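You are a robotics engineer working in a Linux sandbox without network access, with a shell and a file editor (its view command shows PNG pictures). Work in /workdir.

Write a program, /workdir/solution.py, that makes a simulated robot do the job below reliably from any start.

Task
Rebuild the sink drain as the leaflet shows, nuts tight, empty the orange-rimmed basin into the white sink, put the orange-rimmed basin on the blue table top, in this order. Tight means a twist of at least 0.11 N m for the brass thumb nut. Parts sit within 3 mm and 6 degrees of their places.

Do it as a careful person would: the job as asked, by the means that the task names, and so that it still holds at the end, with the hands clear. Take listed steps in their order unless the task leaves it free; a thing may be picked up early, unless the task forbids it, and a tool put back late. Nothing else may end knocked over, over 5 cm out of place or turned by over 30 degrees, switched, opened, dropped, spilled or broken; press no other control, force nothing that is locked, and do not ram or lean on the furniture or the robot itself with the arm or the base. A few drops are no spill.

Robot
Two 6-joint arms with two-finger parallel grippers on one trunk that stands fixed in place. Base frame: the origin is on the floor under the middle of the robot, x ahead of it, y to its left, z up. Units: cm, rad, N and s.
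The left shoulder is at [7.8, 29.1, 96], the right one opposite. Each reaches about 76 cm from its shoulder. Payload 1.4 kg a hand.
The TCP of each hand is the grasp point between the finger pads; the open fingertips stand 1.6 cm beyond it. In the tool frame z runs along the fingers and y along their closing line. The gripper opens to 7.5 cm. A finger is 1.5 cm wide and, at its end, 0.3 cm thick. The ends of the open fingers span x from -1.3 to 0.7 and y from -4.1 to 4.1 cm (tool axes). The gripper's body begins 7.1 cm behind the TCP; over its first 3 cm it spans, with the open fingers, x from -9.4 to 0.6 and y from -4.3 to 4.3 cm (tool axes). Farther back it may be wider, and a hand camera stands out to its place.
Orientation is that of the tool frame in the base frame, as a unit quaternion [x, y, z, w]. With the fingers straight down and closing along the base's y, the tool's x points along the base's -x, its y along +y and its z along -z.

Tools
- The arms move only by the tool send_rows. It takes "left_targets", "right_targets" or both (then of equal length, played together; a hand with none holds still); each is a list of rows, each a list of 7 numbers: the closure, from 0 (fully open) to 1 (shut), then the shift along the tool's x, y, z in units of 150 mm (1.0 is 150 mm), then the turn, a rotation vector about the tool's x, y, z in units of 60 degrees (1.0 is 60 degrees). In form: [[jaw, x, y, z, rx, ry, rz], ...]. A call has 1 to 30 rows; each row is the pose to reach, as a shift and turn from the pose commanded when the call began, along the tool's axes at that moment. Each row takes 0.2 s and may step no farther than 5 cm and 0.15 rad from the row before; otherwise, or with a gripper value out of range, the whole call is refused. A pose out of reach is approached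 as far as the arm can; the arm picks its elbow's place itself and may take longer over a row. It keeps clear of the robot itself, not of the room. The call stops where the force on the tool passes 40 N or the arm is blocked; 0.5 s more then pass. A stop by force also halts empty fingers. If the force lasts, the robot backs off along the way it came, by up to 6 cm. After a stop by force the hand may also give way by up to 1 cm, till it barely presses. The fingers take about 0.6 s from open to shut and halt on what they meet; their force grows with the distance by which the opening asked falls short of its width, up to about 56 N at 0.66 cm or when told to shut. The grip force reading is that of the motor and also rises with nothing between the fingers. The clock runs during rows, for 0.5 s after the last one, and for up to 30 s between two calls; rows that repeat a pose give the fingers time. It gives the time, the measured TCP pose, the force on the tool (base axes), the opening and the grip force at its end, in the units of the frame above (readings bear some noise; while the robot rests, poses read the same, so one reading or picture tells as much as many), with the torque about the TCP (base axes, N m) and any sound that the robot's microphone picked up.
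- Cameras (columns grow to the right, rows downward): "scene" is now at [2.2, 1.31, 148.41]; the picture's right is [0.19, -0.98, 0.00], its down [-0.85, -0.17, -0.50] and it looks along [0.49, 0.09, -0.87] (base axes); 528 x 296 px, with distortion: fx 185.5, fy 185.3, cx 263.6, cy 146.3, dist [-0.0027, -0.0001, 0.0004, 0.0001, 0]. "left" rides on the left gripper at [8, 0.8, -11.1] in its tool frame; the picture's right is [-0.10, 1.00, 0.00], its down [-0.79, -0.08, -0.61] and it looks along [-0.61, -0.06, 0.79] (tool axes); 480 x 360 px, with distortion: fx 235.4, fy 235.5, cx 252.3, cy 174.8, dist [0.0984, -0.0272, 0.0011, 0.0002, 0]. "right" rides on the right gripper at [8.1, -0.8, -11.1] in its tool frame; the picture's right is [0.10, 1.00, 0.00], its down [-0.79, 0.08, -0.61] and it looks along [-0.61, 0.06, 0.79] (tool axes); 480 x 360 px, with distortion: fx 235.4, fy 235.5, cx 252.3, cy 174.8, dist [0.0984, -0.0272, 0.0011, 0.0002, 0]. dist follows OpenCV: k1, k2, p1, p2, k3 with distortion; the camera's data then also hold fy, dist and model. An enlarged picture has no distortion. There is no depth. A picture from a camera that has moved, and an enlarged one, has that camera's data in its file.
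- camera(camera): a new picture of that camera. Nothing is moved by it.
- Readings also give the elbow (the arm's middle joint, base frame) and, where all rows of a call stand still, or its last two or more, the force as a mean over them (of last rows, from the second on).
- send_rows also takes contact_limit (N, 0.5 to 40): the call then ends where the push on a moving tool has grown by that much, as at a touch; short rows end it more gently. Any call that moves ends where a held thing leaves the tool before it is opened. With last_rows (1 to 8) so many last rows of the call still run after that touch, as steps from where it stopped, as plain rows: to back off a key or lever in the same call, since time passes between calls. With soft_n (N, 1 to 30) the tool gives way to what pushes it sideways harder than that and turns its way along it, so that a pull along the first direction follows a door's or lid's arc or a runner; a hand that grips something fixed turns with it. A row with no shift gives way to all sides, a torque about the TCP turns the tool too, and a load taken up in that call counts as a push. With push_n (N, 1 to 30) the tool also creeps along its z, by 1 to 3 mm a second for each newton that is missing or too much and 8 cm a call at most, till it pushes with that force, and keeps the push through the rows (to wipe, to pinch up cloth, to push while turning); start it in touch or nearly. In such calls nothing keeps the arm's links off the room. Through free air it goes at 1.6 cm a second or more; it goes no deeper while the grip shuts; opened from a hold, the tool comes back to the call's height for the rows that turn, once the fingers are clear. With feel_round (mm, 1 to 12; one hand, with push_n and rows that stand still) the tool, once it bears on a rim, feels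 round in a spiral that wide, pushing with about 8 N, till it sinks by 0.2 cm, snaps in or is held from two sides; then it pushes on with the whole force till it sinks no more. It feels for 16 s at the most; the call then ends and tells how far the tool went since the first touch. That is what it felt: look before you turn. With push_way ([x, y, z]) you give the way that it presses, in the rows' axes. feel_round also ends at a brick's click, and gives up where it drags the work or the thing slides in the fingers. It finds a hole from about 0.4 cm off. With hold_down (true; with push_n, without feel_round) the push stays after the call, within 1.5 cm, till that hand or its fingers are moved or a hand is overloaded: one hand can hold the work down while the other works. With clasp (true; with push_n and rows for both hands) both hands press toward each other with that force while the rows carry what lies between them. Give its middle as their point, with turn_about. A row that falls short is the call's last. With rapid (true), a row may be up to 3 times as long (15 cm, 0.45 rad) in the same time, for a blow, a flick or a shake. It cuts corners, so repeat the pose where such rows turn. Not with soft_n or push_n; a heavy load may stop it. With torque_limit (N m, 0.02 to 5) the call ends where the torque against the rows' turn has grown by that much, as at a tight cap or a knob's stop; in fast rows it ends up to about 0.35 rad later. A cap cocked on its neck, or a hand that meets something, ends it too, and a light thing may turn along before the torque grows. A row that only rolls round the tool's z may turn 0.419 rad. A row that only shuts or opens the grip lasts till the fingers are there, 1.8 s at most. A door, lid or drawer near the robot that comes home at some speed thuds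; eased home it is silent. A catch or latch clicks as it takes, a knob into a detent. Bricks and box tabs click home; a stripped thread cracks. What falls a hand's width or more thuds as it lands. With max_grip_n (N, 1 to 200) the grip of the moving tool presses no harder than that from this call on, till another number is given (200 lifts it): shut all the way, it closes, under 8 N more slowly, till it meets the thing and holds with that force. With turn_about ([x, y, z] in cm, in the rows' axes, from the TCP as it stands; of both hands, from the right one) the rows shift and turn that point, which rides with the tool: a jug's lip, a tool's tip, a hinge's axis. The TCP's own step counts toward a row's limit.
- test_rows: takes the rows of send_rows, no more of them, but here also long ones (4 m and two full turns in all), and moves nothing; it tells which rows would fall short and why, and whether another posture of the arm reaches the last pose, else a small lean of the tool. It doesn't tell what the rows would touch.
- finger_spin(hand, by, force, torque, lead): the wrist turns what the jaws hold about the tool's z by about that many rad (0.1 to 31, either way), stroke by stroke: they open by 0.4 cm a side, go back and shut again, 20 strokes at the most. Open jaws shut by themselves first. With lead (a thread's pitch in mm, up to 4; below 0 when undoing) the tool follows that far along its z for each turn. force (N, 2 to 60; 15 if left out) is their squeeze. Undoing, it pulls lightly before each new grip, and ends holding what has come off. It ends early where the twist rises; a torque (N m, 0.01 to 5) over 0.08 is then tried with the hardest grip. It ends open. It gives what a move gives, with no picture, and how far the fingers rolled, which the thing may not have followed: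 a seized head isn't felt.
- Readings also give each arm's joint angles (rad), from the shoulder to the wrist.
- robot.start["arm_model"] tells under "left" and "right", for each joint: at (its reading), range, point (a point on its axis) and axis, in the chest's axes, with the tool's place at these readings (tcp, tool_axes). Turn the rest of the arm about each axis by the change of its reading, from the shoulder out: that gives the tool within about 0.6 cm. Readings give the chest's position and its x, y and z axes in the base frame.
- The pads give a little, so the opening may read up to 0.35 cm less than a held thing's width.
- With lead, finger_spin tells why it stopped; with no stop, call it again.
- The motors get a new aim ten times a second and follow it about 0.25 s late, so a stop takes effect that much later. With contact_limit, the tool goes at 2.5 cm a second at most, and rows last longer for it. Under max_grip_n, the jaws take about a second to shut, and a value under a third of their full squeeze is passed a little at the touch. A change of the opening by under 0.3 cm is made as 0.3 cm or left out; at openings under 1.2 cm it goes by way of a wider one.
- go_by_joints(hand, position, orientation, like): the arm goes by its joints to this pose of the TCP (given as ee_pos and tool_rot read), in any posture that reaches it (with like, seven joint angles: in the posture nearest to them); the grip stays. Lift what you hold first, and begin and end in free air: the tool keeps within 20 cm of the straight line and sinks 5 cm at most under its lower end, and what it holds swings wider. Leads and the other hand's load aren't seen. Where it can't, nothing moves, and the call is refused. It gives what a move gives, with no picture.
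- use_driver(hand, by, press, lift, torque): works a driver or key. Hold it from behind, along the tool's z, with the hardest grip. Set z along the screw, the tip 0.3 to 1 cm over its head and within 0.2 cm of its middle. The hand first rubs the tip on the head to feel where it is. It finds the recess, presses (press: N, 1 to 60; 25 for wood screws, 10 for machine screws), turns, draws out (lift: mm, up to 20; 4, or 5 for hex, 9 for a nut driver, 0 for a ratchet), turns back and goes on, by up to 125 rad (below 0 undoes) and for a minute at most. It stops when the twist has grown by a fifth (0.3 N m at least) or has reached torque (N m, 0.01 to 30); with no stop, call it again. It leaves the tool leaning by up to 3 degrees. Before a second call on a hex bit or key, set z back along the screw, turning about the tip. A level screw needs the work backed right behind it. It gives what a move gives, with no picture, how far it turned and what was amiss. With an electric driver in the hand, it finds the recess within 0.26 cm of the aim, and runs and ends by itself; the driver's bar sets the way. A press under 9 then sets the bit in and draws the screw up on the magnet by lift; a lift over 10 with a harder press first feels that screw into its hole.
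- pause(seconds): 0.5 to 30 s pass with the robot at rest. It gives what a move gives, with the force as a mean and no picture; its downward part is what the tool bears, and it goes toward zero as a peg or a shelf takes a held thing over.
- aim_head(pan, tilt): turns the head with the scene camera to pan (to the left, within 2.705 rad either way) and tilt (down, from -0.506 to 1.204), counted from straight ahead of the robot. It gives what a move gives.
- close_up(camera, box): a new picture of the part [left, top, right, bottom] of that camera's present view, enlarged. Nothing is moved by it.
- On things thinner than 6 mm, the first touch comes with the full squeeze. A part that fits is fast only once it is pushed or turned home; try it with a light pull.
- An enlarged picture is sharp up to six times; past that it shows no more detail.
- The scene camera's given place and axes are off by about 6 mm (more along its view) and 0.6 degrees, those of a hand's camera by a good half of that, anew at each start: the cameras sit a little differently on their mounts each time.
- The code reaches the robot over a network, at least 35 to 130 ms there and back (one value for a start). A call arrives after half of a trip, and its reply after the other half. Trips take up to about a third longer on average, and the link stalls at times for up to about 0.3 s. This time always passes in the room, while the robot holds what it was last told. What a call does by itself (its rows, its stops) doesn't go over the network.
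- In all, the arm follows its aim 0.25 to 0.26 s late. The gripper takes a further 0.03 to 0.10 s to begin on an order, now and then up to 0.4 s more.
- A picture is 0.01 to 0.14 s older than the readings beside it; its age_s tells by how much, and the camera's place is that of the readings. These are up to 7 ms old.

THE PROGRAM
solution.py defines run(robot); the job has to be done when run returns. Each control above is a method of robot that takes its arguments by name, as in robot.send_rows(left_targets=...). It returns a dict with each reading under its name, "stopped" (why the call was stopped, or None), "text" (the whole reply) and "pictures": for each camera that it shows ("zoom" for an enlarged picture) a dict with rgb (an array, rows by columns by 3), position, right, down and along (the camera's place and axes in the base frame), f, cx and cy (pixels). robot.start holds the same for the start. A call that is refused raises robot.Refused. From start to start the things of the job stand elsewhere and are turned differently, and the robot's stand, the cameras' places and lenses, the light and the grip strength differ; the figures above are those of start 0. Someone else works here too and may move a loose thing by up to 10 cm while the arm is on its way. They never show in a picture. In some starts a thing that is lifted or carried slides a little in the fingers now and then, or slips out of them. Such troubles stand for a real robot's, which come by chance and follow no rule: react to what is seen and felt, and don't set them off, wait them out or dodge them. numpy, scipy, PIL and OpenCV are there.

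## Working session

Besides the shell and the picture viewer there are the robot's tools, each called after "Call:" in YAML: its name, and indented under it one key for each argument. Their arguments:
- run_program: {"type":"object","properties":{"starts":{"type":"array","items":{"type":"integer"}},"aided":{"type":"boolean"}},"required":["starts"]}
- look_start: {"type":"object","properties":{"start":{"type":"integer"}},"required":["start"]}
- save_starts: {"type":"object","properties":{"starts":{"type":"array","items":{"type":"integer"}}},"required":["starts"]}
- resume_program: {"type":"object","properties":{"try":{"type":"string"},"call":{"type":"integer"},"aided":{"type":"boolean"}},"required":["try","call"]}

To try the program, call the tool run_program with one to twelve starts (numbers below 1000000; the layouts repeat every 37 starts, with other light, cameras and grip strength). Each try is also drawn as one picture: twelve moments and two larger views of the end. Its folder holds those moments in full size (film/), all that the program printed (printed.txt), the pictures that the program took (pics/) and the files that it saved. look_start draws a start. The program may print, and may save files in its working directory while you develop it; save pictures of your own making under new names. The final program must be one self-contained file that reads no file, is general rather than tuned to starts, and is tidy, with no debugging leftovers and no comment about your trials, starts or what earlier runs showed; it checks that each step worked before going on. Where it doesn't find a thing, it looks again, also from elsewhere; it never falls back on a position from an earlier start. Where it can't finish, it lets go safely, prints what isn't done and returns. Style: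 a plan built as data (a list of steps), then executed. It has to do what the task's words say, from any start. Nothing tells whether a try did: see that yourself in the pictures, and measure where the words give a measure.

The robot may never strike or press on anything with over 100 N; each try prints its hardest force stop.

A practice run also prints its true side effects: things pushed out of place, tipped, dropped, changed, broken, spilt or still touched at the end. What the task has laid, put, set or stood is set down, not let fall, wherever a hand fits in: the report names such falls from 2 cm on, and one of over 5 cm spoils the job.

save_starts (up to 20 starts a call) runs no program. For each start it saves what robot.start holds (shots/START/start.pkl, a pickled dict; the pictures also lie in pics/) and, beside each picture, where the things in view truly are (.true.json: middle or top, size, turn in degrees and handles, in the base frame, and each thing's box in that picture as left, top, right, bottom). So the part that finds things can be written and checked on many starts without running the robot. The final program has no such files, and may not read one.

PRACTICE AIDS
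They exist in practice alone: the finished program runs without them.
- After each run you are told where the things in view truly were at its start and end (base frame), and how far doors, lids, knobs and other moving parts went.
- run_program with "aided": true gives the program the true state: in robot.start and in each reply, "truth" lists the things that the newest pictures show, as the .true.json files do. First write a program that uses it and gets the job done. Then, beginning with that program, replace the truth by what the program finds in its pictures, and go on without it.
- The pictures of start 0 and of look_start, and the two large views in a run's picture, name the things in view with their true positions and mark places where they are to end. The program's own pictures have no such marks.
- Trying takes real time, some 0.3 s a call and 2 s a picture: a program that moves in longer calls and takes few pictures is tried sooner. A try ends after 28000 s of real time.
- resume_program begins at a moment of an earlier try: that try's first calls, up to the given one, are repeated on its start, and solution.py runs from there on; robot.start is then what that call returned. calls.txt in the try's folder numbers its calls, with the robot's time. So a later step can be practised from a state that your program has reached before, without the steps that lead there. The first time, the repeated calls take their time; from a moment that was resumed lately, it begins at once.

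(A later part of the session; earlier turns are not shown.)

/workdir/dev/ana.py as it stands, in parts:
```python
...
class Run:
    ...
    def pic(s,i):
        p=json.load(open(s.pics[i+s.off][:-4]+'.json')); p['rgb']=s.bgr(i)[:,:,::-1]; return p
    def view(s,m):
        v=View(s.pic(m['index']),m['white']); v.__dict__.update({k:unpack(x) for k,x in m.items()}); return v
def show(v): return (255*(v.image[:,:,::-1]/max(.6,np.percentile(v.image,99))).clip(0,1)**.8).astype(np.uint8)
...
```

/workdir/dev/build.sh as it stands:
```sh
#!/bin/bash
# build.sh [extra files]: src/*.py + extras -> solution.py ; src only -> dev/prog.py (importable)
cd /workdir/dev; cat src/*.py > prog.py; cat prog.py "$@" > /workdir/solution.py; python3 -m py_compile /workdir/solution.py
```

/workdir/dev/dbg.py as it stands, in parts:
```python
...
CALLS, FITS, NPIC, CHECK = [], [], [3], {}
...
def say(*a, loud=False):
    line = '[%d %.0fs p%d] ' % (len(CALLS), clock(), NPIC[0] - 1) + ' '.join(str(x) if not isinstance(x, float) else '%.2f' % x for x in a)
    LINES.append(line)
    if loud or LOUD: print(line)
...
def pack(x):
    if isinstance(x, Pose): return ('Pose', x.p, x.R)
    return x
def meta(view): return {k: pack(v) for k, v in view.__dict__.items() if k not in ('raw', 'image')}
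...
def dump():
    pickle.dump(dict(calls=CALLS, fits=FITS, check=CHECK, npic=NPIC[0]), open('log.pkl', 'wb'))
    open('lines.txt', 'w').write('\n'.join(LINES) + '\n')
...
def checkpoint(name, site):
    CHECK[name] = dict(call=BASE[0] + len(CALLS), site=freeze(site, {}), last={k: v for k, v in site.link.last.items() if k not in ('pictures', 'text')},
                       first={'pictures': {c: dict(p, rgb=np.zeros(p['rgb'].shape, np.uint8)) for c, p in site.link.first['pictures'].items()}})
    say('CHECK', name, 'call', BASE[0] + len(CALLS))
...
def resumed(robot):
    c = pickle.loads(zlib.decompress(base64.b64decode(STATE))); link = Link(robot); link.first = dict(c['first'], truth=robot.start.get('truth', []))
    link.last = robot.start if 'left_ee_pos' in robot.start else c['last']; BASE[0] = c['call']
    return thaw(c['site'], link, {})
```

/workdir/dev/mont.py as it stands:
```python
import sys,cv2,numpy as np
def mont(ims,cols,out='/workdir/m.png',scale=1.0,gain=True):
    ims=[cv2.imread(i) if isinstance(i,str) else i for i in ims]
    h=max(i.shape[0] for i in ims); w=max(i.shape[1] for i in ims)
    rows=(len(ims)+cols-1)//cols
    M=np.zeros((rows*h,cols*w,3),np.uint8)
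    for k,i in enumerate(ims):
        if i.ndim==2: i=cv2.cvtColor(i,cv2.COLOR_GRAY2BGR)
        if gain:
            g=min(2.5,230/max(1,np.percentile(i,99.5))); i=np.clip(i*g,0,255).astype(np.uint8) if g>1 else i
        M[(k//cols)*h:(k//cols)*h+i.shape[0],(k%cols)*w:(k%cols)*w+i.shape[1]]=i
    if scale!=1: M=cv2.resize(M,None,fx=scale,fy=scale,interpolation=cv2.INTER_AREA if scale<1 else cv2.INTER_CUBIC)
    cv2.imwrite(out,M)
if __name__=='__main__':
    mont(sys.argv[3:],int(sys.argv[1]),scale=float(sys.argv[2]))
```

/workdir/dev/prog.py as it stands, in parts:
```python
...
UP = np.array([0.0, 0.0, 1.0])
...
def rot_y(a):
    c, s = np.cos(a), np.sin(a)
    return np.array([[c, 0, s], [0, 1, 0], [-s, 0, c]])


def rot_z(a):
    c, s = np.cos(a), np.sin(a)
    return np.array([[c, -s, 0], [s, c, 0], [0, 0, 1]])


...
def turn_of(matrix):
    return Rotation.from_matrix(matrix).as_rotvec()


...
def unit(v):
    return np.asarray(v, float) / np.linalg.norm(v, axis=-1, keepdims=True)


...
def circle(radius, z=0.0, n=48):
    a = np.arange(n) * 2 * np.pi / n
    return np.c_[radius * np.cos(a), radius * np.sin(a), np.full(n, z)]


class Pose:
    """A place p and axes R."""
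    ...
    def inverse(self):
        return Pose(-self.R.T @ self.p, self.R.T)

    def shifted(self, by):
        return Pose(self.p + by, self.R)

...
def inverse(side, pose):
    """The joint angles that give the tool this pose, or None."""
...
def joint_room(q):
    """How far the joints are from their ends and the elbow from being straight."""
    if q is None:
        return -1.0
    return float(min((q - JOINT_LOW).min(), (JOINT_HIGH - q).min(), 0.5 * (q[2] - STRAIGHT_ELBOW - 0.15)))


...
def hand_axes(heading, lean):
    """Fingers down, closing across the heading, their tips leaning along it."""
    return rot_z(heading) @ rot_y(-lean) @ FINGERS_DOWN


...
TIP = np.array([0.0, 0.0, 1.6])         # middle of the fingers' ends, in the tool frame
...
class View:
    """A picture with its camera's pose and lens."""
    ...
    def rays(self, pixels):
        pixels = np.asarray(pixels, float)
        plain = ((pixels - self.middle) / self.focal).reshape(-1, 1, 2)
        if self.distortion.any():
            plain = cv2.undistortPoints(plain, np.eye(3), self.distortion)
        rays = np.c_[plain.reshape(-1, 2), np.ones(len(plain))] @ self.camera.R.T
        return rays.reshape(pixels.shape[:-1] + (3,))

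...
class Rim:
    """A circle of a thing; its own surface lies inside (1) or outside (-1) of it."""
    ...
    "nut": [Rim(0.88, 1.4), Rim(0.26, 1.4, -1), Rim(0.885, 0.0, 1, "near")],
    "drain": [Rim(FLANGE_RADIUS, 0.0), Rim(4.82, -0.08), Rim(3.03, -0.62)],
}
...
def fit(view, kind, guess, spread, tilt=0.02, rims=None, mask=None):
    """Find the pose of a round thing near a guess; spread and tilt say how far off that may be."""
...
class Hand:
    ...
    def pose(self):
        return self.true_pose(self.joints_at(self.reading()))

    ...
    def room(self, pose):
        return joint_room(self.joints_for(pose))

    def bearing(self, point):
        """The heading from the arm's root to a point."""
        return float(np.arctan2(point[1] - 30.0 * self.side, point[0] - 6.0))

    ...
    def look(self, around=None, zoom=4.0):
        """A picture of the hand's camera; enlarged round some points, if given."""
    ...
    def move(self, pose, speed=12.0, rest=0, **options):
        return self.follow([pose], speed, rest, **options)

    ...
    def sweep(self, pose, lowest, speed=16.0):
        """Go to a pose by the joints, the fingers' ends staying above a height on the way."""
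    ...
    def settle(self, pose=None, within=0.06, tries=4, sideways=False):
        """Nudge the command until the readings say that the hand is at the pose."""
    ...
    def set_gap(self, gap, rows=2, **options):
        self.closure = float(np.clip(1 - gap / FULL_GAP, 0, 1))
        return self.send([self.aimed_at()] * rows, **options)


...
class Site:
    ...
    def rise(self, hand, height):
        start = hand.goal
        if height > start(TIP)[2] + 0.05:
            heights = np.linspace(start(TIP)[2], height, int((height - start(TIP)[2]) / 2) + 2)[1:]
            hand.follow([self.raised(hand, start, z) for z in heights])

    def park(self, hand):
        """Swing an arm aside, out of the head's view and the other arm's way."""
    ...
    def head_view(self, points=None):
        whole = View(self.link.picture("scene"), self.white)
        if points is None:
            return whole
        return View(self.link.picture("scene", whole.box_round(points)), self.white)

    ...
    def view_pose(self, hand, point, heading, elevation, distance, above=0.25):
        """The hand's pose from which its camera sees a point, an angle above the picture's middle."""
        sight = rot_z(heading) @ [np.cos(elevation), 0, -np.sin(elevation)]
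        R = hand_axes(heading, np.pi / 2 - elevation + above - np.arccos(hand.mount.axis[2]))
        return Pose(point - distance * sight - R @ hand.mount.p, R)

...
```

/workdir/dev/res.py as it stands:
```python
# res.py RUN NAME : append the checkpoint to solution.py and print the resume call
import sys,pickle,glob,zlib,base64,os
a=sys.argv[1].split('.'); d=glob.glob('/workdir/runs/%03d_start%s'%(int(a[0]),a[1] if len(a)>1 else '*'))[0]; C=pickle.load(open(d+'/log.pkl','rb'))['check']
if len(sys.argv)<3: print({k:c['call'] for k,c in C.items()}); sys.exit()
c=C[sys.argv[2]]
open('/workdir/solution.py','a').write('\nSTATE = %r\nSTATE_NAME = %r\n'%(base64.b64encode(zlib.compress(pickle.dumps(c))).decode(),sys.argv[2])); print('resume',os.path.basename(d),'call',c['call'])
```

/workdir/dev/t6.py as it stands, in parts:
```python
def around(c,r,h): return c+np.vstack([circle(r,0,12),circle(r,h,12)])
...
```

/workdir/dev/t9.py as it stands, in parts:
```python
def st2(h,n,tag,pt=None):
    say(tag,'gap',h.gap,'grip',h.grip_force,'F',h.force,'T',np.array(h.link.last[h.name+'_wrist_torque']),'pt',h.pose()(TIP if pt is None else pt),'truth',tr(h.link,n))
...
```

View /workdir/m.png

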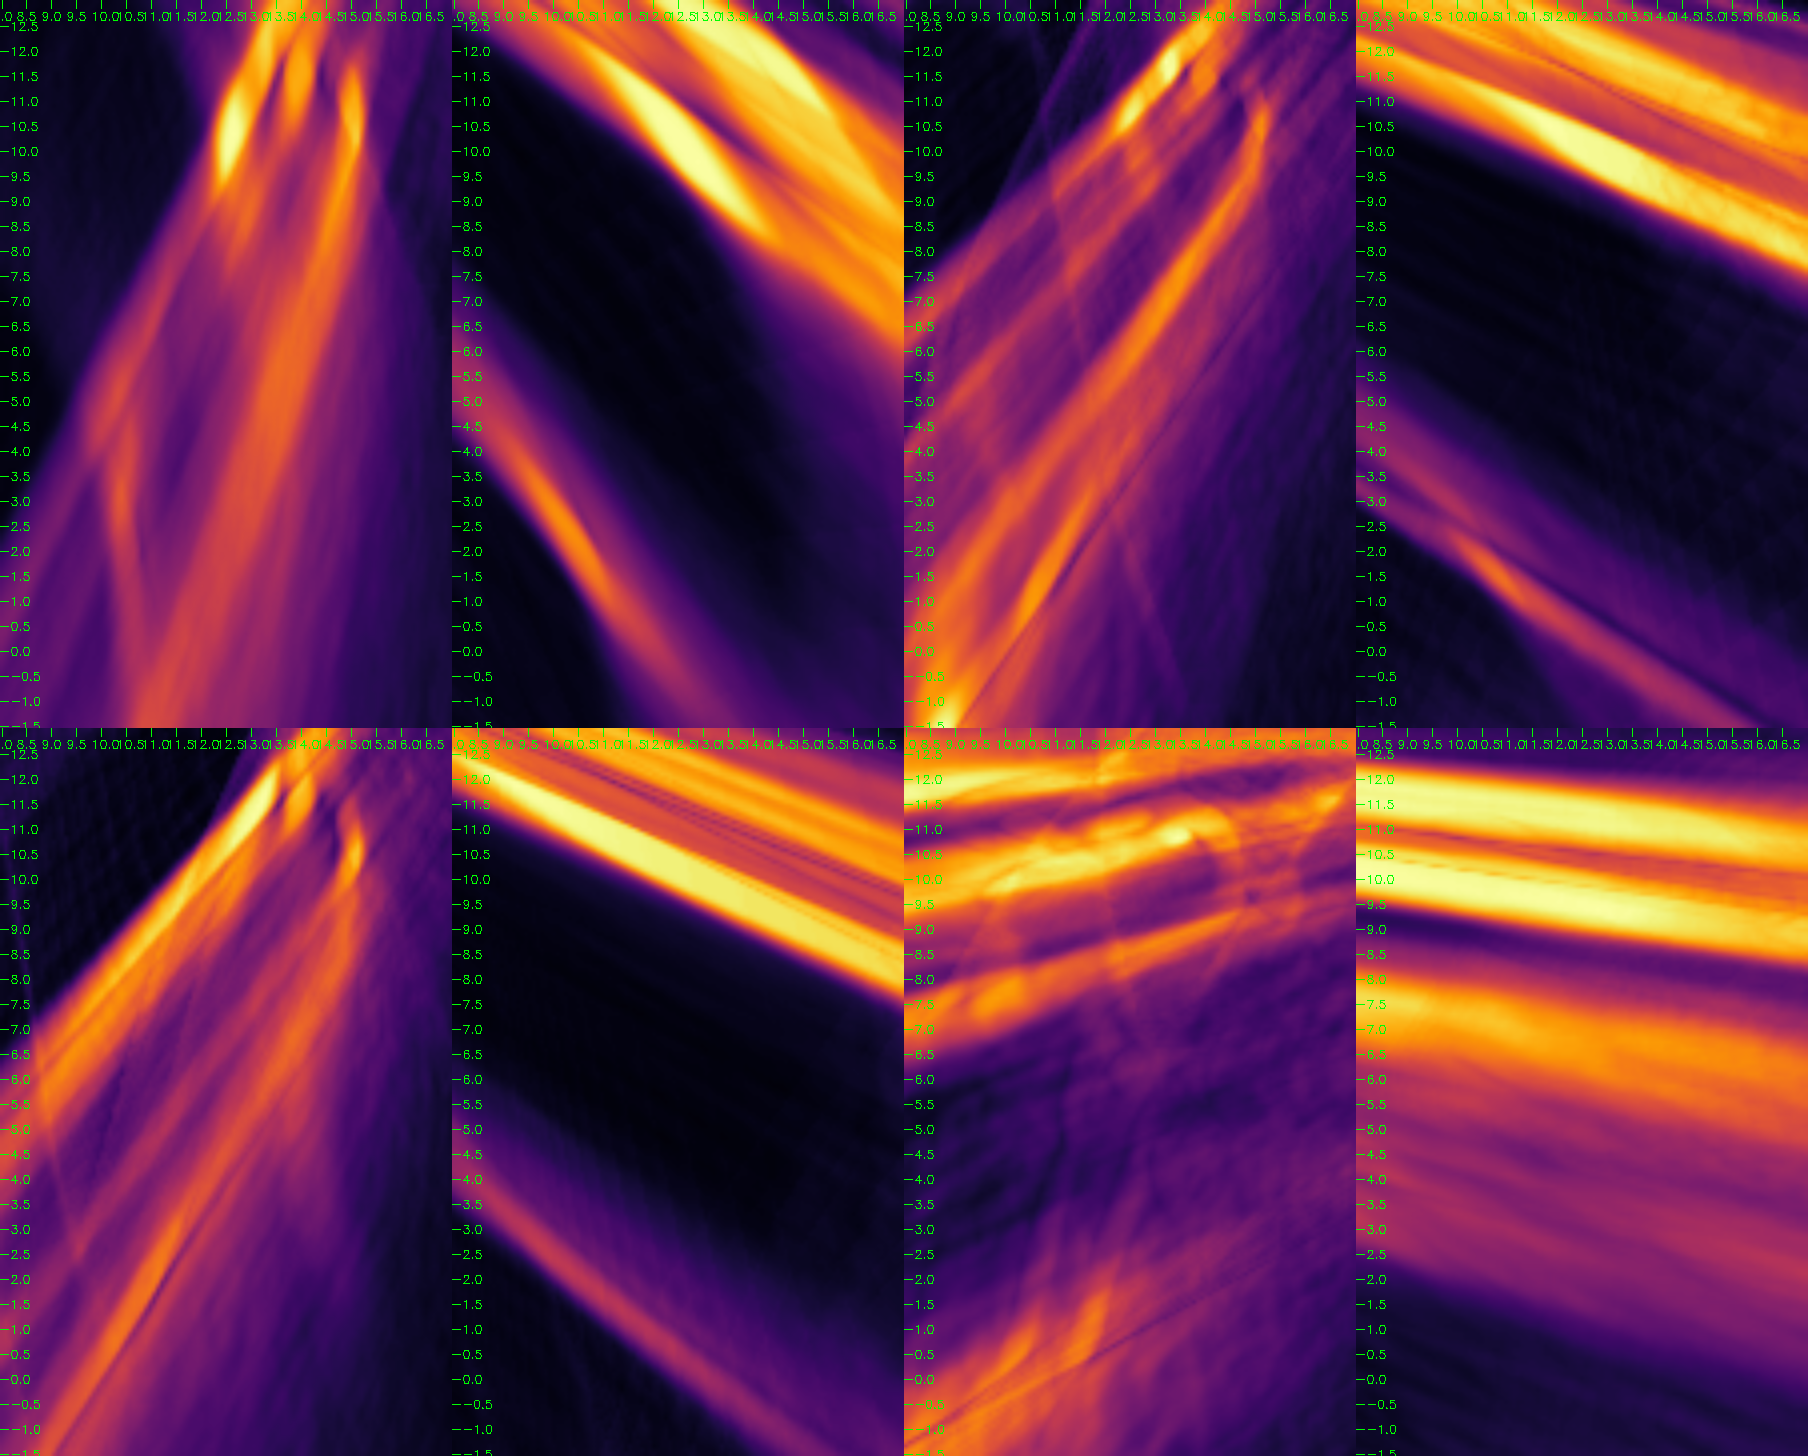

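```bash
cd /workdir/dev; python3 - <<'E'
p='src/b_vision.py'; s=open(p).read()
s=s.replace('''    "drain": [''','''    "basin": [Rim(14.25, 11.5), Rim(12.85, 10.15, -1, "far")],
    "drain": [''')
open(p,'w').write(s)
E
cat > t11.py <<'E'
def rim_grip(c,az,beta,sign,depth,wedge=0.36):
    er=rot_z(az)[:,0]; z=-np.cos(beta)*UP-np.sin(beta)*er; y=sign*(np.cos(beta)*er-np.sin(beta)*UP)
    R=np.c_[np.cross(y,z),y,z]@rot_y(wedge)
    return Pose(c+er*14.2+UP*10.85+depth*z,R)@Pose(-TIP)
def keep(v): FITS.append(dict(view=meta(v),kind='ball',pose=pack(Pose()),rims=None,support=0))
def run(robot):
    try:
        s=resumed(robot); h=s.right; c=np.array([52.6,-48.9,74.])
        s.park(s.left); s.rise(h,92)
        for hd,el,pos in ((.75,-.1,(30,-40,100)),(.1,-.1,(25,-18,98))):
            P=s.view_pose(h,np.array(pos,float),hd,el,0,above=.2); say(P.p,h.room(P))
            if h.room(P)>0: h.sweep(P,92); h.move(P,rest=2); keep(h.look())
        b=h.bearing(c)
        P=s.view_pose(h,c+UP*11,b,0.95,38); say(P.p,h.room(P)); h.sweep(P,92); h.move(P,rest=2)
        v=h.look(); f=fit(v,'basin',Pose(c),1.0,.02); f=fit(v,'basin',f.pose,.5,.02); say(f.pose.p,f.support); c=np.r_[f.pose.p[:2],74]; s.c=c
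        for sign in (1,-1): say(sign,[round(h.room(rim_grip(c,b+np.pi+a,.65,sign,5)),2) for a in np.arange(-1.5,1.6,.25)])
        checkpoint('seen',s)
        az=b+np.pi+.5; sign=max((1,-1),key=lambda k:h.room(rim_grip(c,az,.65,k,5))); say('sign',sign); s.az,s.sign=az,sign
        G=lambda d:rim_grip(c,az,.65,sign,d)
        h.set_gap(5.0,rows=1); h.sweep(G(-6),90); h.settle(within=.15); keep(h.look())
        h.move(G(4.0),5,rest=1); h.settle(within=.15); keep(h.look()); st2(h,'basin','in')
        h.set_gap(0,rows=3); st2(h,'basin','shut'); keep(h.look()); checkpoint('shut',s)
        g=h.goal
        for k in (1,2,3,4,5,5,5):
            h.move(g.shifted(UP*k),4,rest=1); now=h.pose(); m=np.r_[h.goal.p-now.p,turn_of(h.goal.R@now.R.T)]; h.lag+=0.8*m
            st2(h,'basin','lift %d miss %s lag %s'%(k,m,h.lag))
        v=h.look(); fit(v,'basin',Pose(c+UP*5),1.5,.1); s.head_view(around(c,18,18)); checkpoint('lifted',s)
    except Exception: print(traceback.format_exc()[-600:])
    finally: dump()
E
./build.sh dbg.py t6.py t9.py t11.py; python3 - <<'E'
from prog import *
z=-UP;y=np.array([0,1.,0]); R=np.c_[np.cross(y,z),y,z]; print(np.abs(R@rot_y(.36)-hand_axes(0,.36)).max(),np.abs(R@rot_y(-.36)-hand_axes(0,.36)).max())
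E
python3 res.py 12.1 cal
```

```text
0.7045484665501799 0.0
resume 012_start1 call 52
```

```bash
cd /workdir/dev; sed -i 's/@rot_y(wedge)/@rot_y(-wedge)/' t11.py; ./build.sh dbg.py t6.py t9.py t11.py; python3 res.py 12.1 cal
```

```text
resume 012_start1 call 52
```

Call:
resume_program:
  try: "012_start1"
  call: 52
  aided: true

```text
start 1: the program ran to its end; ended at 102 s after 8 calls; force stops 0; side effects: none; picture: runs/023_start1/film.png
truly, at the start (base frame, cm): teal trap cup middle [49.6, 16.8, 76.0], turned -38.0 degrees; orange float ball middle [44.6, 33.5, 75.1], turned -16.0 degrees; black seal ring middle [40.5, 25.5, 74.4], turned 169.0 degrees; blue dip funnel middle [58.5, 22.4, 75.7], turned -53.0 degrees; yellow hair sieve middle [39.5, 48.7, 74.7], turned 149.0 degrees; cream drain grate middle [55.4, 37.0, 75.1], turned -18.0 degrees; brass thumb nut middle [36.7, 35.5, 74.7], turned -50.0 degrees; brass thumb nut middle [31.3, 21.0, 74.7], turned -17.0 degrees; orange-rimmed basin middle [52.6, -47.5, 79.8], turned -40.0 degrees; blue table top top [57.9, -5.0, 74.0], turned -90.0 degrees; grey ball rest middle [30.9, 28.0, 74.2], turned -90.0 degrees
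truly, at the end (base frame, cm): teal trap cup middle [49.6, 16.8, 76.0], turned -38.0 degrees; orange float ball middle [44.6, 33.5, 75.1], turned -16.0 degrees; black seal ring middle [40.5, 25.5, 74.4], turned 169.0 degrees; blue dip funnel middle [58.5, 22.4, 75.7], turned -53.0 degrees; yellow hair sieve middle [39.5, 48.7, 74.7], turned 149.0 degrees; cream drain grate middle [55.4, 37.0, 75.1], turned -18.0 degrees; brass thumb nut middle [36.7, 35.5, 74.7], turned -50.0 degrees; brass thumb nut middle [31.3, 21.0, 74.7], turned -17.0 degrees; orange-rimmed basin middle [52.6, -47.5, 79.8], turned -40.0 degrees; blue table top top [57.9, -5.0, 74.0], turned -90.0 degrees; grey ball rest middle [30.9, 28.0, 74.2], turned -90.0 degrees
Traceback (most recent call last):
  File "solution.py", line 1195, in run
    P=s.view_pose(h,c+UP*11,b,0.95,38); say(P.p,h.room(P)); h.sweep(P,92); h.move(P,rest=2)
                                                            ~~~~~~~^^^^^^
  File "solution.py", line 813, in sweep
    poses = self.way_to(pose)
  File "solution.py", line 806, in way_to
    raise Trouble("a pose is out of the %s arm's reach" % self.name)
<run_path>.Trouble: a pose is out of the right arm's reach
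```

```bash
cd /workdir/dev; cat ../runs/023_start1/lines.txt | sed 's/np.float64//g'; python3 - <<'E'
from ana import *
R=Run(23); print(R.npic)
mont([show(View(R.pic(i))) for i in range(3,R.npic)],3,scale=1,gain=False)
E
```

```text
[2 90s p2] [ 38.98 -30.49 103.62] 0.53
[5 96s p3] [ 37.9  -15.86 101.62] 0.58
[8 102s p4] [ 41.79 -43.61 106.88] -0.08
5
```

View /workdir/m.png

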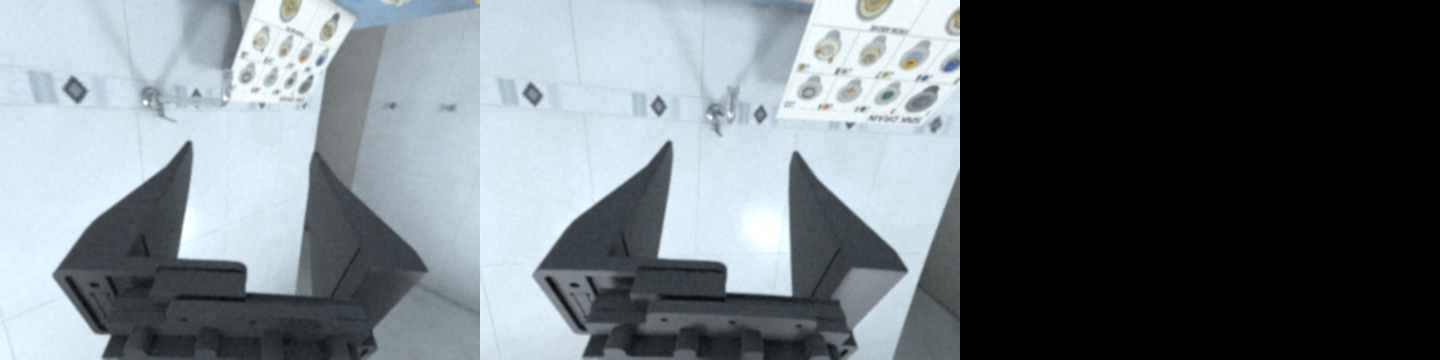

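```bash
cd /workdir/dev; python3 - <<'E'
from ana import *
R=Run(23); V=[R.view(f['view']) for f in R.fits]
def tri(us):
    A=np.zeros((3,3));b=np.zeros(3)
    for v,u in zip(V,us):
        r=unit(v.rays(np.array(u,float))); M=np.eye(3)-np.outer(r,r); A+=M;b+=M@v.camera.p
    return np.linalg.solve(A,b)
for n,us in dict(tip=((229,70),(255,87)),bend=((225,101),(253,115)),mount=((150,98),(236,115)),leaf=((232,100),(298,118))).items(): print(n,tri(us))
print(R.check.keys())
E
sed -i 's/for hd,el,pos in ((.75,-.1,(30,-40,100)),(.1,-.1,(25,-18,98))):/for hd,el,pos in ():/; s/c+UP\*11,b,0.95,38/c+UP*11,b,0.8,36/' t11.py; ./build.sh dbg.py t6.py t9.py t11.py; python3 res.py 12.1 cal
```

```text
tip [ 64.19 -12.48  95.34]
bend [ 65.31 -12.2   99.97]
mount [ 96.03 -12.67 101.69]
leaf [ 77.76  -0.11 100.12]
dict_keys([])
resume 012_start1 call 52
```

Call:
resume_program:
  try: "012_start1"
  call: 52
  aided: true

```text
start 1: the program ran to its end; ended at 114 s after 24 calls; force stops 0; side effects: utility basin is still touched; picture: runs/024_start1/film.png
truly, at the start (base frame, cm): teal trap cup middle [49.6, 16.8, 76.0], turned -38.0 degrees; orange float ball middle [44.6, 33.5, 75.1], turned -16.0 degrees; black seal ring middle [40.5, 25.5, 74.4], turned 169.0 degrees; blue dip funnel middle [58.5, 22.4, 75.7], turned -53.0 degrees; yellow hair sieve middle [39.5, 48.7, 74.7], turned 149.0 degrees; cream drain grate middle [55.4, 37.0, 75.1], turned -18.0 degrees; brass thumb nut middle [36.7, 35.5, 74.7], turned -50.0 degrees; brass thumb nut middle [31.3, 21.0, 74.7], turned -17.0 degrees; orange-rimmed basin middle [52.6, -47.5, 79.8], turned -40.0 degrees; blue table top top [57.9, -5.0, 74.0], turned -90.0 degrees; grey ball rest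 middle [30.9, 28.0, 74.2], turned -90.0 degrees
truly, at the end (base frame, cm): teal trap cup middle [49.6, 16.8, 76.0], turned -38.0 degrees; orange float ball middle [44.6, 33.5, 75.1], turned -16.0 degrees; black seal ring middle [40.5, 25.5, 74.4], turned 169.0 degrees; blue dip funnel middle [58.5, 22.4, 75.7], turned -53.0 degrees; yellow hair sieve middle [39.5, 48.7, 74.7], turned 149.0 degrees; cream drain grate middle [55.4, 37.0, 75.1], turned -18.0 degrees; brass thumb nut middle [36.7, 35.5, 74.7], turned -50.0 degrees; brass thumb nut middle [31.3, 21.0, 74.7], turned -17.0 degrees; orange-rimmed basin middle [52.4, -48.1, 85.0], turned -42.0 degrees; blue table top top [57.9, -5.0, 74.0], turned -90.0 degrees; grey ball rest middle [30.9, 28.0, 74.2], turned -90.0 degrees
```

```bash
cd /workdir/dev; cat ../runs/024_start1/lines.txt | sed 's/np.float64//g'; python3 - <<'E'
from ana import *
R=Run(24); print(R.npic)
mont([show(View(R.pic(i))) for i in range(3,R.npic)],4,scale=.9,gain=False)
E
```

```text
[2 90s p2] [ 40.18 -42.95 103.41] 0.35
      fit#0 p3 basin at [ 52.76 -49.28  74.22] d [ 0.16 -0.38  0.22] tilt [0.5 1. ] sup 0.93 seen 0.95 err 0.24
      fit#1 p3 basin at [ 52.76 -49.29  74.22] d [-0. -0.  0.] tilt [0.5 1. ] sup 0.93 seen 0.95 err 0.26
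[5 94s p3] [ 52.76 -49.29  74.22] 0.93
[5 94s p3] 1 [0.27, 0.55, 0.75, 0.87, 0.65, 0.53, 0.36, -0.07, -0.54, -0.96, -0.87, -1.0, -1.0]
[5 94s p3] -1 [-1.0, -1.0, -1.0, -0.84, -0.43, 0.04, 0.47, 0.53, 0.63, 0.84, 0.76, 0.57, 0.3]
[5 94s p3] CHECK seen call 57
[5 94s p3] sign -1
[12 103s p5] in gap 4.98 grip 0.00 F [-0.5 -0.2 -0.3] T [ 0.01 -0.01 -0.01] pt [ 41.08 -50.7   81.67] truth ([52.6, -47.5, 79.8], -40.0, 0)
[13 104s p5] shut gap 1.95 grip 51.10 F [-0.1  0.1  1.9] T [-0.1   0.46 -0.02] pt [ 41.15 -50.86  81.72] truth ([52.6, -48.1, 80.2], -42.0, 3)
[14 104s p6] CHECK shut call 66
[15 106s p6] lift 1 miss [ 0.59  0.01  0.76  0.01 -0.03 -0.01] lag [ 0.62 -0.13  0.85  0.   -0.03 -0.  ] gap 1.95 grip 50.40 F [ 1.3  0.1 -2.1] T [-0.24  0.4   0.08] pt [ 40.43 -50.65  81.88] truth ([51.9, -47.8, 79.9], -42.0, 1)
[16 107s p6] lift 2 miss [ 1.1  -0.25  1.22 -0.01 -0.06  0.01] lag [ 1.5  -0.33  1.83 -0.   -0.07  0.  ] gap 1.95 grip 51.10 F [ 1.   0.3 -4.4] T [-0.23  0.29  0.  ] pt [ 39.88 -50.39  82.38] truth ([51.2, -47.7, 80.1], -42.0, 2)
[17 108s p6] lift 3 miss [ 1.29 -0.57  1.7  -0.03 -0.07  0.01] lag [ 2.53 -0.79  3.2  -0.03 -0.13  0.01] gap 1.95 grip 51.10 F [ 2.2 -1.3 -6.8] T [-0.09  0.6   0.11] pt [ 39.67 -50.04  82.89] truth ([50.9, -47.5, 80.3], -43.0, 3)
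[18 110s p6] lift 4 miss [ 1.38 -0.59  1.73 -0.04 -0.08  0.02] lag [ 3.64 -1.26  4.58 -0.06 -0.19  0.02] gap 1.95 grip 50.80 F [ 0.1  0.  -6.8] T [ 0.    0.85 -0.05] pt [ 39.57 -50.02  83.85] truth ([50.7, -47.4, 81.2], -43.0, 4)
[19 112s p6] lift 5 miss [ 0.27 -0.04  0.65 -0.01 -0.02  0.01] lag [ 3.86 -1.29  5.1  -0.07 -0.21  0.03] gap 1.95 grip 51.40 F [-0.2  0.8 -6.5] T [ 0.    0.76 -0.02] pt [ 40.75 -50.58  85.99] truth ([52.0, -47.9, 83.9], -43.0, 2)
[20 112s p6] lift 5 miss [-0.13  0.11  0.08 -0.01 -0.    0.  ] lag [ 3.75 -1.2   5.16 -0.07 -0.21  0.03] gap 1.95 grip 51.10 F [-0.2 -0.2 -6.8] T [-0.01  0.81  0.01] pt [ 41.19 -50.74  86.59] truth ([52.4, -48.1, 84.8], -42.0, 3)
[21 114s p6] lift 5 miss [-0.09  0.04 -0.12 -0.    0.   -0.  ] lag [ 3.68 -1.18  5.07 -0.07 -0.21  0.03] gap 1.95 grip 51.40 F [ 0.2 -0.1 -6.8] T [-0.02  0.8   0.02] pt [ 41.15 -50.67  86.78] truth ([52.4, -48.1, 85.0], -42.0, 3)
      fit#5 p7 basin at [ 49.41 -47.32  78.97] d [-3.35  1.97 -0.03] tilt [-5.   3.6] sup 0.70 seen 0.36 err 0.42
[24 114s p9] CHECK lifted call 76
10
```

View /workdir/m.png

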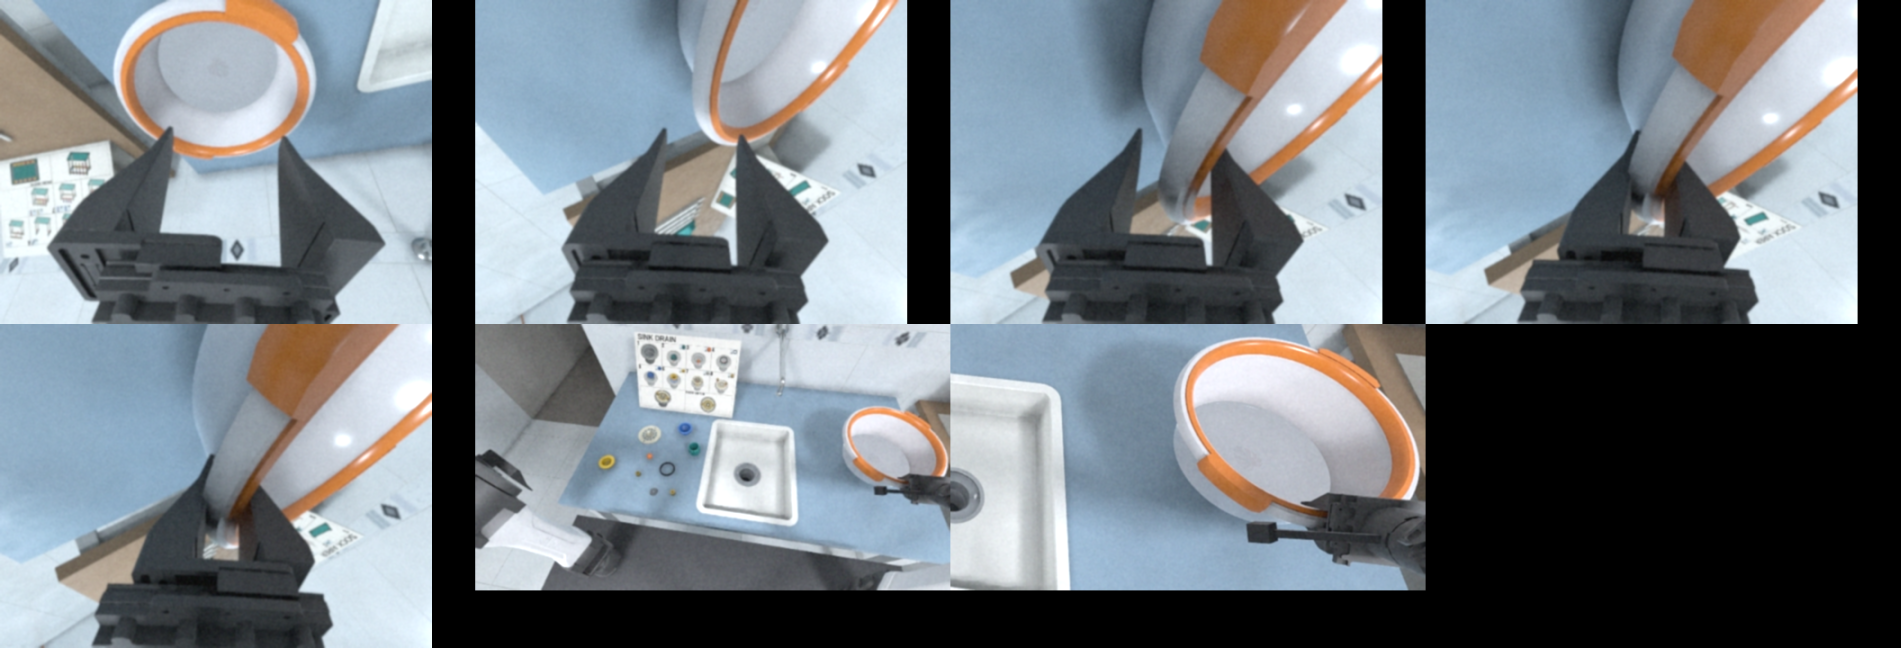

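```bash
cd /workdir
cd dev; cat > d2.py <<'E'
from prog import *
import itertools
np.set_printoptions(precision=2,suppress=True,linewidth=200)
def rim_grip(c,az,beta,sign,depth,wedge=0.36):
    er=rot_z(az)[:,0]; z=-np.cos(beta)*UP-np.sin(beta)*er; y=sign*(np.cos(beta)*er-np.sin(beta)*UP)
    R=np.c_[np.cross(y,z),y,z]@rot_y(-wedge)
    return Pose(c+er*14.2+UP*10.85+depth*z,R)@Pose(-TIP)
SH=np.vstack([circle(16,10.2,24),circle(14.5,11.6,24),circle(10.7,0,24)])
def path(d,sign,psi,theta,lipxy,tmax=1.7):
    G=rim_grip(np.zeros(3),psi,.68,sign,4); lip=np.array([14.,0,11.5]); out=[]
    for t in np.linspace(0,tmax,9):
        R=rot_z(theta)@rot_y(t); B=Pose(np.r_[d[:2]+lipxy,0]-R@lip,R); B=B.shifted(UP*(77-B(SH)[:,2].min())); out.append((B,B@G))
    return out
def score(d,*a):
    r=9;cl=9;qs=[]
    for B,T in path(d,*a):
        q=inverse(-1,T); r=min(r,joint_room(q)); P=B(SH)-np.r_[d[:2],0]; qs.append(q)
        tap=np.sqrt(np.maximum(15-P[:,0],0)**2+(P[:,1]+6)**2+np.maximum(94-P[:,2],0)**2).min()
        cl=min(cl,tap,(22+.3*(P[:,2]-74)-P[:,0]).min(),B(SH)[:,0].min()-14)
        if r<0: break
    return r,cl,qs
if __name__=='__main__':
  D=[np.array([x,y,67.]) for x in (36.9,51.9) for y in (-10,5)]
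  res=[]
  for sign in (1,-1):
    for psi in np.radians([-150,-120,-90,-70,70,90,120,150,180]):
        for theta in np.radians(np.arange(-180,180,20)):
            w=[]
            for d in D:
                best=max((min(r,cl/12),l) for l in [(0,0),(-8,0),(-8,-5),(0,-5),(-8,5),(5,0)] for r,cl,_ in [score(d,sign,psi,theta,np.array(l))])
                w.append(best)
                if best[0]<0: break
            res.append((min(x[0] for x in w),sign,np.degrees(psi).round(),np.degrees(theta).round(),[(round(float(a),2),l) for a,l in w]))
  for r in sorted(res,key=lambda r:-r[0])[:25]: print('%.2f %d %d %d'%r[:4],r[4])
E
time python3 d2.py
```

```text
0.02 1 -120 -80 [(0.02, (5, 0)), (0.03, (0, -5)), (0.14, (5, 0)), (0.11, (0, -5))]
0.01 -1 -90 -40 [(0.01, (5, 0)), (0.04, (5, 0)), (0.19, (-8, 5)), (0.25, (0, -5))]
-0.00 1 70 80 [(-0.0, (0, 0))]
-0.00 -1 180 120 [(-0.0, (-8, 5))]
-0.00 -1 70 140 [(-0.0, (-8, 5))]
-0.00 -1 150 100 [(-0.0, (0, 0))]
-0.01 -1 70 120 [(-0.01, (0, -5))]
-0.01 1 70 120 [(0.02, (-8, 0)), (-0.01, (0, -5))]
-0.01 1 70 100 [(0.03, (0, -5)), (-0.01, (-8, -5))]
-0.01 1 -150 -60 [(0.25, (5, 0)), (-0.01, (0, -5))]
-0.01 -1 150 120 [(0.01, (0, -5)), (-0.01, (0, -5))]
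-0.01 -1 70 -160 [(-0.01, (-8, -5))]
-0.01 -1 120 160 [(-0.01, (-8, -5))]
-0.01 1 -90 -40 [(-0.01, (5, 0))]
-0.01 -1 90 160 [(-0.01, (-8, -5))]
-0.02 -1 -70 -60 [(-0.02, (0, -5))]
-0.02 -1 180 100 [(-0.02, (-8, 5))]
-0.02 1 -90 -60 [(-0.02, (0, -5))]
-0.02 -1 180 60 [(-0.02, (5, 0))]
-0.02 1 90 80 [(-0.02, (0, -5))]
-0.02 1 90 100 [(0.0, (5, 0)), (-0.02, (-8, 0))]
-0.02 1 -120 -100 [(-0.02, (5, 0))]
-0.02 -1 -120 60 [(-0.02, (0, 0))]
-0.02 1 -70 -80 [(-0.02, (0, -5))]
-0.03 -1 -70 40 [(-0.03, (5, 0))]
real	0m1.352s
user	0m1.464s
sys	0m0.056s
```

```bash
cd /workdir/dev; cat > d3.py <<'E'
from d2 import *
def one(d,sign,psi,theta,lipxy,t,h=77):
    G=rim_grip(np.zeros(3),psi,.68,sign,4); lip=np.array([14.,0,11.5])
    R=rot_z(theta)@rot_y(t); B=Pose(np.r_[d[:2]+lipxy,0]-R@lip,R); B=B.shifted(UP*(h-B(SH)[:,2].min()))
    q=inverse(-1,B@G); P=B(SH)-np.r_[d[:2],0]
    tap=np.sqrt(np.maximum(15-P[:,0],0)**2+(P[:,1]+6)**2+np.maximum(94-P[:,2],0)**2).min()
    cl=min(tap,(22+.3*(P[:,2]-74)-P[:,0]).min(),B(SH)[:,0].min()-14)
    return min(joint_room(q),cl/12),q
if __name__=='__main__':
  TH=np.radians(np.arange(-180,180,15))
  for d in [np.array([x,y,67.]) for x,y in ((36.9,-10),(51.9,5))]:
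    print(d,'      ',' '.join('%4d'%round(np.degrees(t)) for t in TH))
    for sign,psi in ((1,90),(-1,90),(1,-90),(-1,-90),(1,-120),(-1,-120),(1,120),(-1,120)):
        for t in (0,.8,1.2,1.65):
            print('%2d %4d t=%.2f            '%(sign,psi,t),' '.join((lambda x:'%4d'%round(100*x) if x>0 else '   .')(max(one(d,sign,np.radians(psi),th,np.array(l),t)[0] for l in [(x,y) for x in (-9,0,7) for y in (-6,0,6)])) for th in TH))
E
python3 d3.py
```

```text
[ 36.9 -10.   67. ]        -180 -165 -150 -135 -120 -105  -90  -75  -60  -45  -30  -15    0   15   30   45   60   75   90  105  120  135  150  165
 1   90 t=0.00                .    .    .    .    .    .    .    .    .    .    .    .    .    3   15   33   45   31   20   11    0    .    .    .
 1   90 t=0.80                .    .    1   19    6    .    .    .    .    .    .    .    .    .    .   19   45   54   33   15   25    .    .    .
 1   90 t=1.20                .    2   27   49   24    1    .    .    .    .    .    .    .    .    .    .    3   35   44   27   24   17    .    .
 1   90 t=1.65                5   26   28   26   27    .    .    .    .    .    .    .    .    .    .    .    .    .    1   32   32   23    1    .
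-1   90 t=0.00               41   45   52   33    .    .    .    .    .    .    .    .    .    .    .    .    .    .   16   13   24   27   45   45
-1   90 t=0.80               23   46   58   42   29    8    .    .    .    .    .    .    .    .    .    .    .    .    .   11    3    2    8   12
-1   90 t=1.20                .    8    4   10    4    .    .    .    .    .    .    .    .    .    .    .    .    .    .    .    .    .    .    .
-1   90 t=1.65                .    .    .    .    .    .    .    .    .    .    .    .    .    .    .    .    .    .    .    .    .    .    .    .
 1  -90 t=0.00                .   20   45   52   41   53   57   55   54   33    9    .    .    .    .    .    .    .    .    .    .    .    .    .
 1  -90 t=0.80                9   22   25   37   57   68   42   34   25   35    .    .    .    .    .    .    .    .    .    .    .    .    .    .
 1  -90 t=1.20                .   10    8    7    5    .    .    .    .    .    .    .    .    .    .    .    .    .    .    .    .    .    .    .
 1  -90 t=1.65                .    .    .    .    .    .    .    .    .    .    .    .    .    .    .    .    .    .    .    .    .    .    .    .
-1  -90 t=0.00                .    .    .    .    .    .    .    .    .   26   15    3    .    3   15   26    .    .    .    .    .    .    .    .
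-1  -90 t=0.80                .   14   14    .    .    .    .    .   16   45   50   40   35    2    .    .    .    .    .    .    .    .    .    .
-1  -90 t=1.20               11   34   41   15    .    .    .    .   39   62   61   25    3    .    .    .    .    .    .    .    .    .    .    .
-1  -90 t=1.65               10   26   30   23    1    .    .    4   39   32   12    .    .    .    .    .    .    .    .    .    .    .    .    .
 1 -120 t=0.00                .    .    .    .   19   48   57   55   57   33   15    3    .    .    .    .    .    .    .    .    .    .    .    .
 1 -120 t=0.80                .   13   22   48   54   76   57   54   64   55   50   13    .    .    .    .    .    .    .    .    .    .    .    .
 1 -120 t=1.20                .   15   22   40   59   71   49   46   44   43   23    .    .    .    .    .    .    .    .    .    .    .    .    .
 1 -120 t=1.65                .    .    9   18   22   22   18   20    9    .    .    .    .    .    .    .    .    .    .    .    .    .    .    .
-1 -120 t=0.00                .    .    .    .    .    .    .    .    .    .    .    3    .    3   15   33   44   19    .    .    .    .    .    .
-1 -120 t=0.80                .    .   12    8    .    .    .    .    .    .   48   40   37   23    5    1    .    .    .    .    .    .    .    .
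-1 -120 t=1.20               28   34   46   29    6    .    .    .    .   35   37   19    .    .    .    .    .    .    .    .    .    .    .   10
-1 -120 t=1.65               46   54   47   23    1    .    .    6   21   22    .    .    .    .    .    .    .    .    .    .    .    .    .   20
 1  120 t=0.00                .    .    .    .    .    .    .    .    .    .    .    3    .    3   15   33   11   11    .    .    .    .    .    .
 1  120 t=0.80                .    1   17    2    .    .    .    .    .    .    .    .    .    1   15   27   39   49   28    8    .    .    .    .
 1  120 t=1.20                .   12   32   52   24    1    .    .    .    .    .    .    .    .    .    .    .   18   26   27   24    .    .    .
 1  120 t=1.65                8   36   47   48   37   31    .    .    .    .    .    .    .    .    .    .    .    .    .   21   25    8    2    .
-1  120 t=0.00               41    9    .    .    .    .    .    .    .    .    .    .    .    .    .    .    .   12   25   43   41   52   46   45
-1  120 t=0.80               45   46   59   44   11    .    .    .    .    .    .    .    .    .    .    .    .   34   37   28   32   29   26   27
-1  120 t=1.20               36   53   50   33   23    .    .    .    .    .    .    .    .    .    .    .    .    .   22   24   23   22   14   23
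-1  120 t=1.65               11   23   12    .    .    .    .    .    .    .    .    .    .    .    .    .    .    .    .    .   10   15   18    8
[51.9  5.  67. ]        -180 -165 -150 -135 -120 -105  -90  -75  -60  -45  -30  -15    0   15   30   45   60   75   90  105  120  135  150  165
 1   90 t=0.00                .    .    .    .    .    .    .    .    .    .    .    .    .    .   42   72   82   77   61   53   50   12    .    .
 1   90 t=0.80                .    .    .    .    .    .    .    .    .    .    .    .    .    .    .    .    6   52   78   62   39    .    .    .
 1   90 t=1.20                .    .    .    .    .    .    .    .    .    .    .    .    .    .    .    .    .    .   44   61   46    .    .    .
 1   90 t=1.65                .    .    .    .   19    .    .    .    .    .    .    .    .    .    .    .    .    .    .   28   29    .    .    .
-1   90 t=0.00               41    4    .    .    .    .    .    .    .    .    .    .    .    .    .    .    .    .    .   35   48   52   46   45
-1   90 t=0.80               45   46   45   27    .    .    .    .    .    .    .    .    .    .    .    .    .    .    .   26   35   35   26   27
-1   90 t=1.20               24   23   37   47   19    .    .    .    .    .    .    .    .    .    .    .    .    .    .    .    3    4    2    8
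-1   90 t=1.65                .    .   12    3    .    .    .    .    .    .    .    .    .    .    .    .    .    .    .    .    .    .    .    .
 1  -90 t=0.00                .    .    .    .    .   44   68   78   81   66   30    .    .    .    .    .    .    .    .    .    .    .    .    .
 1  -90 t=0.80                .    .   19   32   56   75   79   79   78   59   36    .    .    .    .    .    .    .    .    .    .    .    .    .
 1  -90 t=1.20                .    8   28   42   49   38   31   27   24   18    .    .    .    .    .    .    .    .    .    .    .    .    .    .
 1  -90 t=1.65                .    .    .    8    .    .    .    .    .    .    .    .    .    .    .    .    .    .    .    .    .    .    .    .
-1  -90 t=0.00                .    .    .    .    .    .    .    .   13   50   76   86   79   70   54   25    .    .    .    .    .    .    .    .
-1  -90 t=0.80                .    .    .    .    .    .    .    .    .   33   70   67   36   21    .    .    .    .    .    .    .    .    .    .
-1  -90 t=1.20                .    .    .    .    .    .    .    .    .   33   60   60    3    .    .    .    .    .    .    .    .    .    .    .
-1  -90 t=1.65                .    7    6    .    .    .    .    .    .   26   29    .    .    .    .    .    .    .    .    .    .    .    .    .
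 1 -120 t=0.00                .    .    .    .    .    .    .   49   71   82   81   65   19    .    .    .    .    .    .    .    .    .    .    .
 1 -120 t=0.80                .    .    .    .   28   54   72   87   87   85   75   53   21    .    .    .    .    .    .    .    .    .    .    .
 1 -120 t=1.20                .    .   27   48   58   74   87   86   88   79   45   22    .    .    .    .    .    .    .    .    .    .    .    .
 1 -120 t=1.65                .    2   27   48   42   45   39   39   50   35    .    .    .    .    .    .    .    .    .    .    .    .    .    .
-1 -120 t=0.00                .    .    .    .    .    .    .    .    .    .   10   56   75   84   81   70   49   27    .    .    .    .    .    .
-1 -120 t=0.80                .    .    .    .    .    .    .    .    .    .   21   53   37   32   11    .    .    .    .    .    .    .    .    .
-1 -120 t=1.20                .    .    .    .    .    .    .    .    .    .   27   27    .    .    .    .    .    .    .    .    .    .    .    .
-1 -120 t=1.65                .   38   29    5    .    .    .    .    .   25    2    .    .    .    .    .    .    .    .    .    .    .    .    .
 1  120 t=0.00                .    .    .    .    .    .    .    .    .    .    .    .    .   56   81   80   71   58   44    8    .    .    .    .
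 1  120 t=0.80                .    .    .    .    .    .    .    .    .    .    .    .    .    .    .    7   27   48   53   26    .    .    .    .
 1  120 t=1.20                .    .    .    .    .    .    .    .    .    .    .    .    .    .    .    .    .    .   17   29    6    .    .    .
 1  120 t=1.65                .    .    .   21   41    .    .    .    .    .    .    .    .    .    .    .    .    .    .    .   20    .    .    .
-1  120 t=0.00                .    .    .    .    .    .    .    .    .    .    .    .    .    .    .    .    .   35   50   53   70   52   46    6
-1  120 t=0.80               45   26    .    .    .    .    .    .    .    .    .    .    .    .    .    .    .   18   53   64   45   35   26   27
-1  120 t=1.20               57   66   54   30    .    .    .    .    .    .    .    .    .    .    .    .    .    .   22   23   50   58   61   59
-1  120 t=1.65               40   41   58   37   12    .    .    .    .    .    .    .    .    .    .    .    .    .    .    9   30   38   37   38
```

```bash
cd /workdir; grep -rh "robot's body" runs/*/printed.txt runs/*/lines.txt runs/*/calls.txt 2>/dev/null | cut -c1-400 | head -8; python3 - <<'E'
import pickle
s=pickle.load(open('shots/1/start.pkl','rb')); print(s.keys()); print(s['arm_model'].keys()); 
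E
```

```text
   >> ["left hand out of reach, approached as far as the arm can: row 18 (row 18: the arm would meet the robot's body; short by 1.2 cm and 0.035 rad)"]
   >> ["left hand out of reach, approached as far as the arm can: row 16 (row 16: the arm would meet the robot's body; short by 1.1 cm and 0.035 rad)"]
   >> ["left hand out of reach, approached as far as the arm can: row 2 (row 2: the arm would meet the robot's body; short by 0.7 cm and 0.0 rad)"]
   >> ["left hand out of reach, approached as far as the arm can: row 18 (row 18: the arm would meet the robot's body; short by 0.8 cm and 0.017 rad)"]
[127 169s p30]   >> send_rows left hand out of reach, approached as far as the arm can: row 2 (row 2: the arm would meet the robot's body; short by 1.3 cm and 0.0 rad)
[130 172s p31]   >> send_rows left hand out of reach, approached as far as the arm can: row 4 (row 4: the arm would meet the robot's body; short by 0.1 cm and 0.087 rad)
[141 184s p33]   >> send_rows left hand out of reach, approached as far as the arm can: row 2 (row 2: the arm would meet the robot's body; short by 2.0 cm and 0.0 rad)
dict_keys(['stopped', 'text', 'clock', 'left_ee_pos', 'left_tool_rot', 'left_force', 'left_wrist_torque', 'left_finger_gap', 'left_grasp_force', 'left_joint angles', 'left_elbow', 'right_ee_pos', 'right_tool_rot', 'right_force', 'right_wrist_torque', 'right_finger_gap', 'right_grasp_force', 'right_joint angles', 'right_elbow', 'chest position', 'chest axes', 'head pan, tilt', 'pictures', 'arm_model'])
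dict_keys(['left', 'right'])
```

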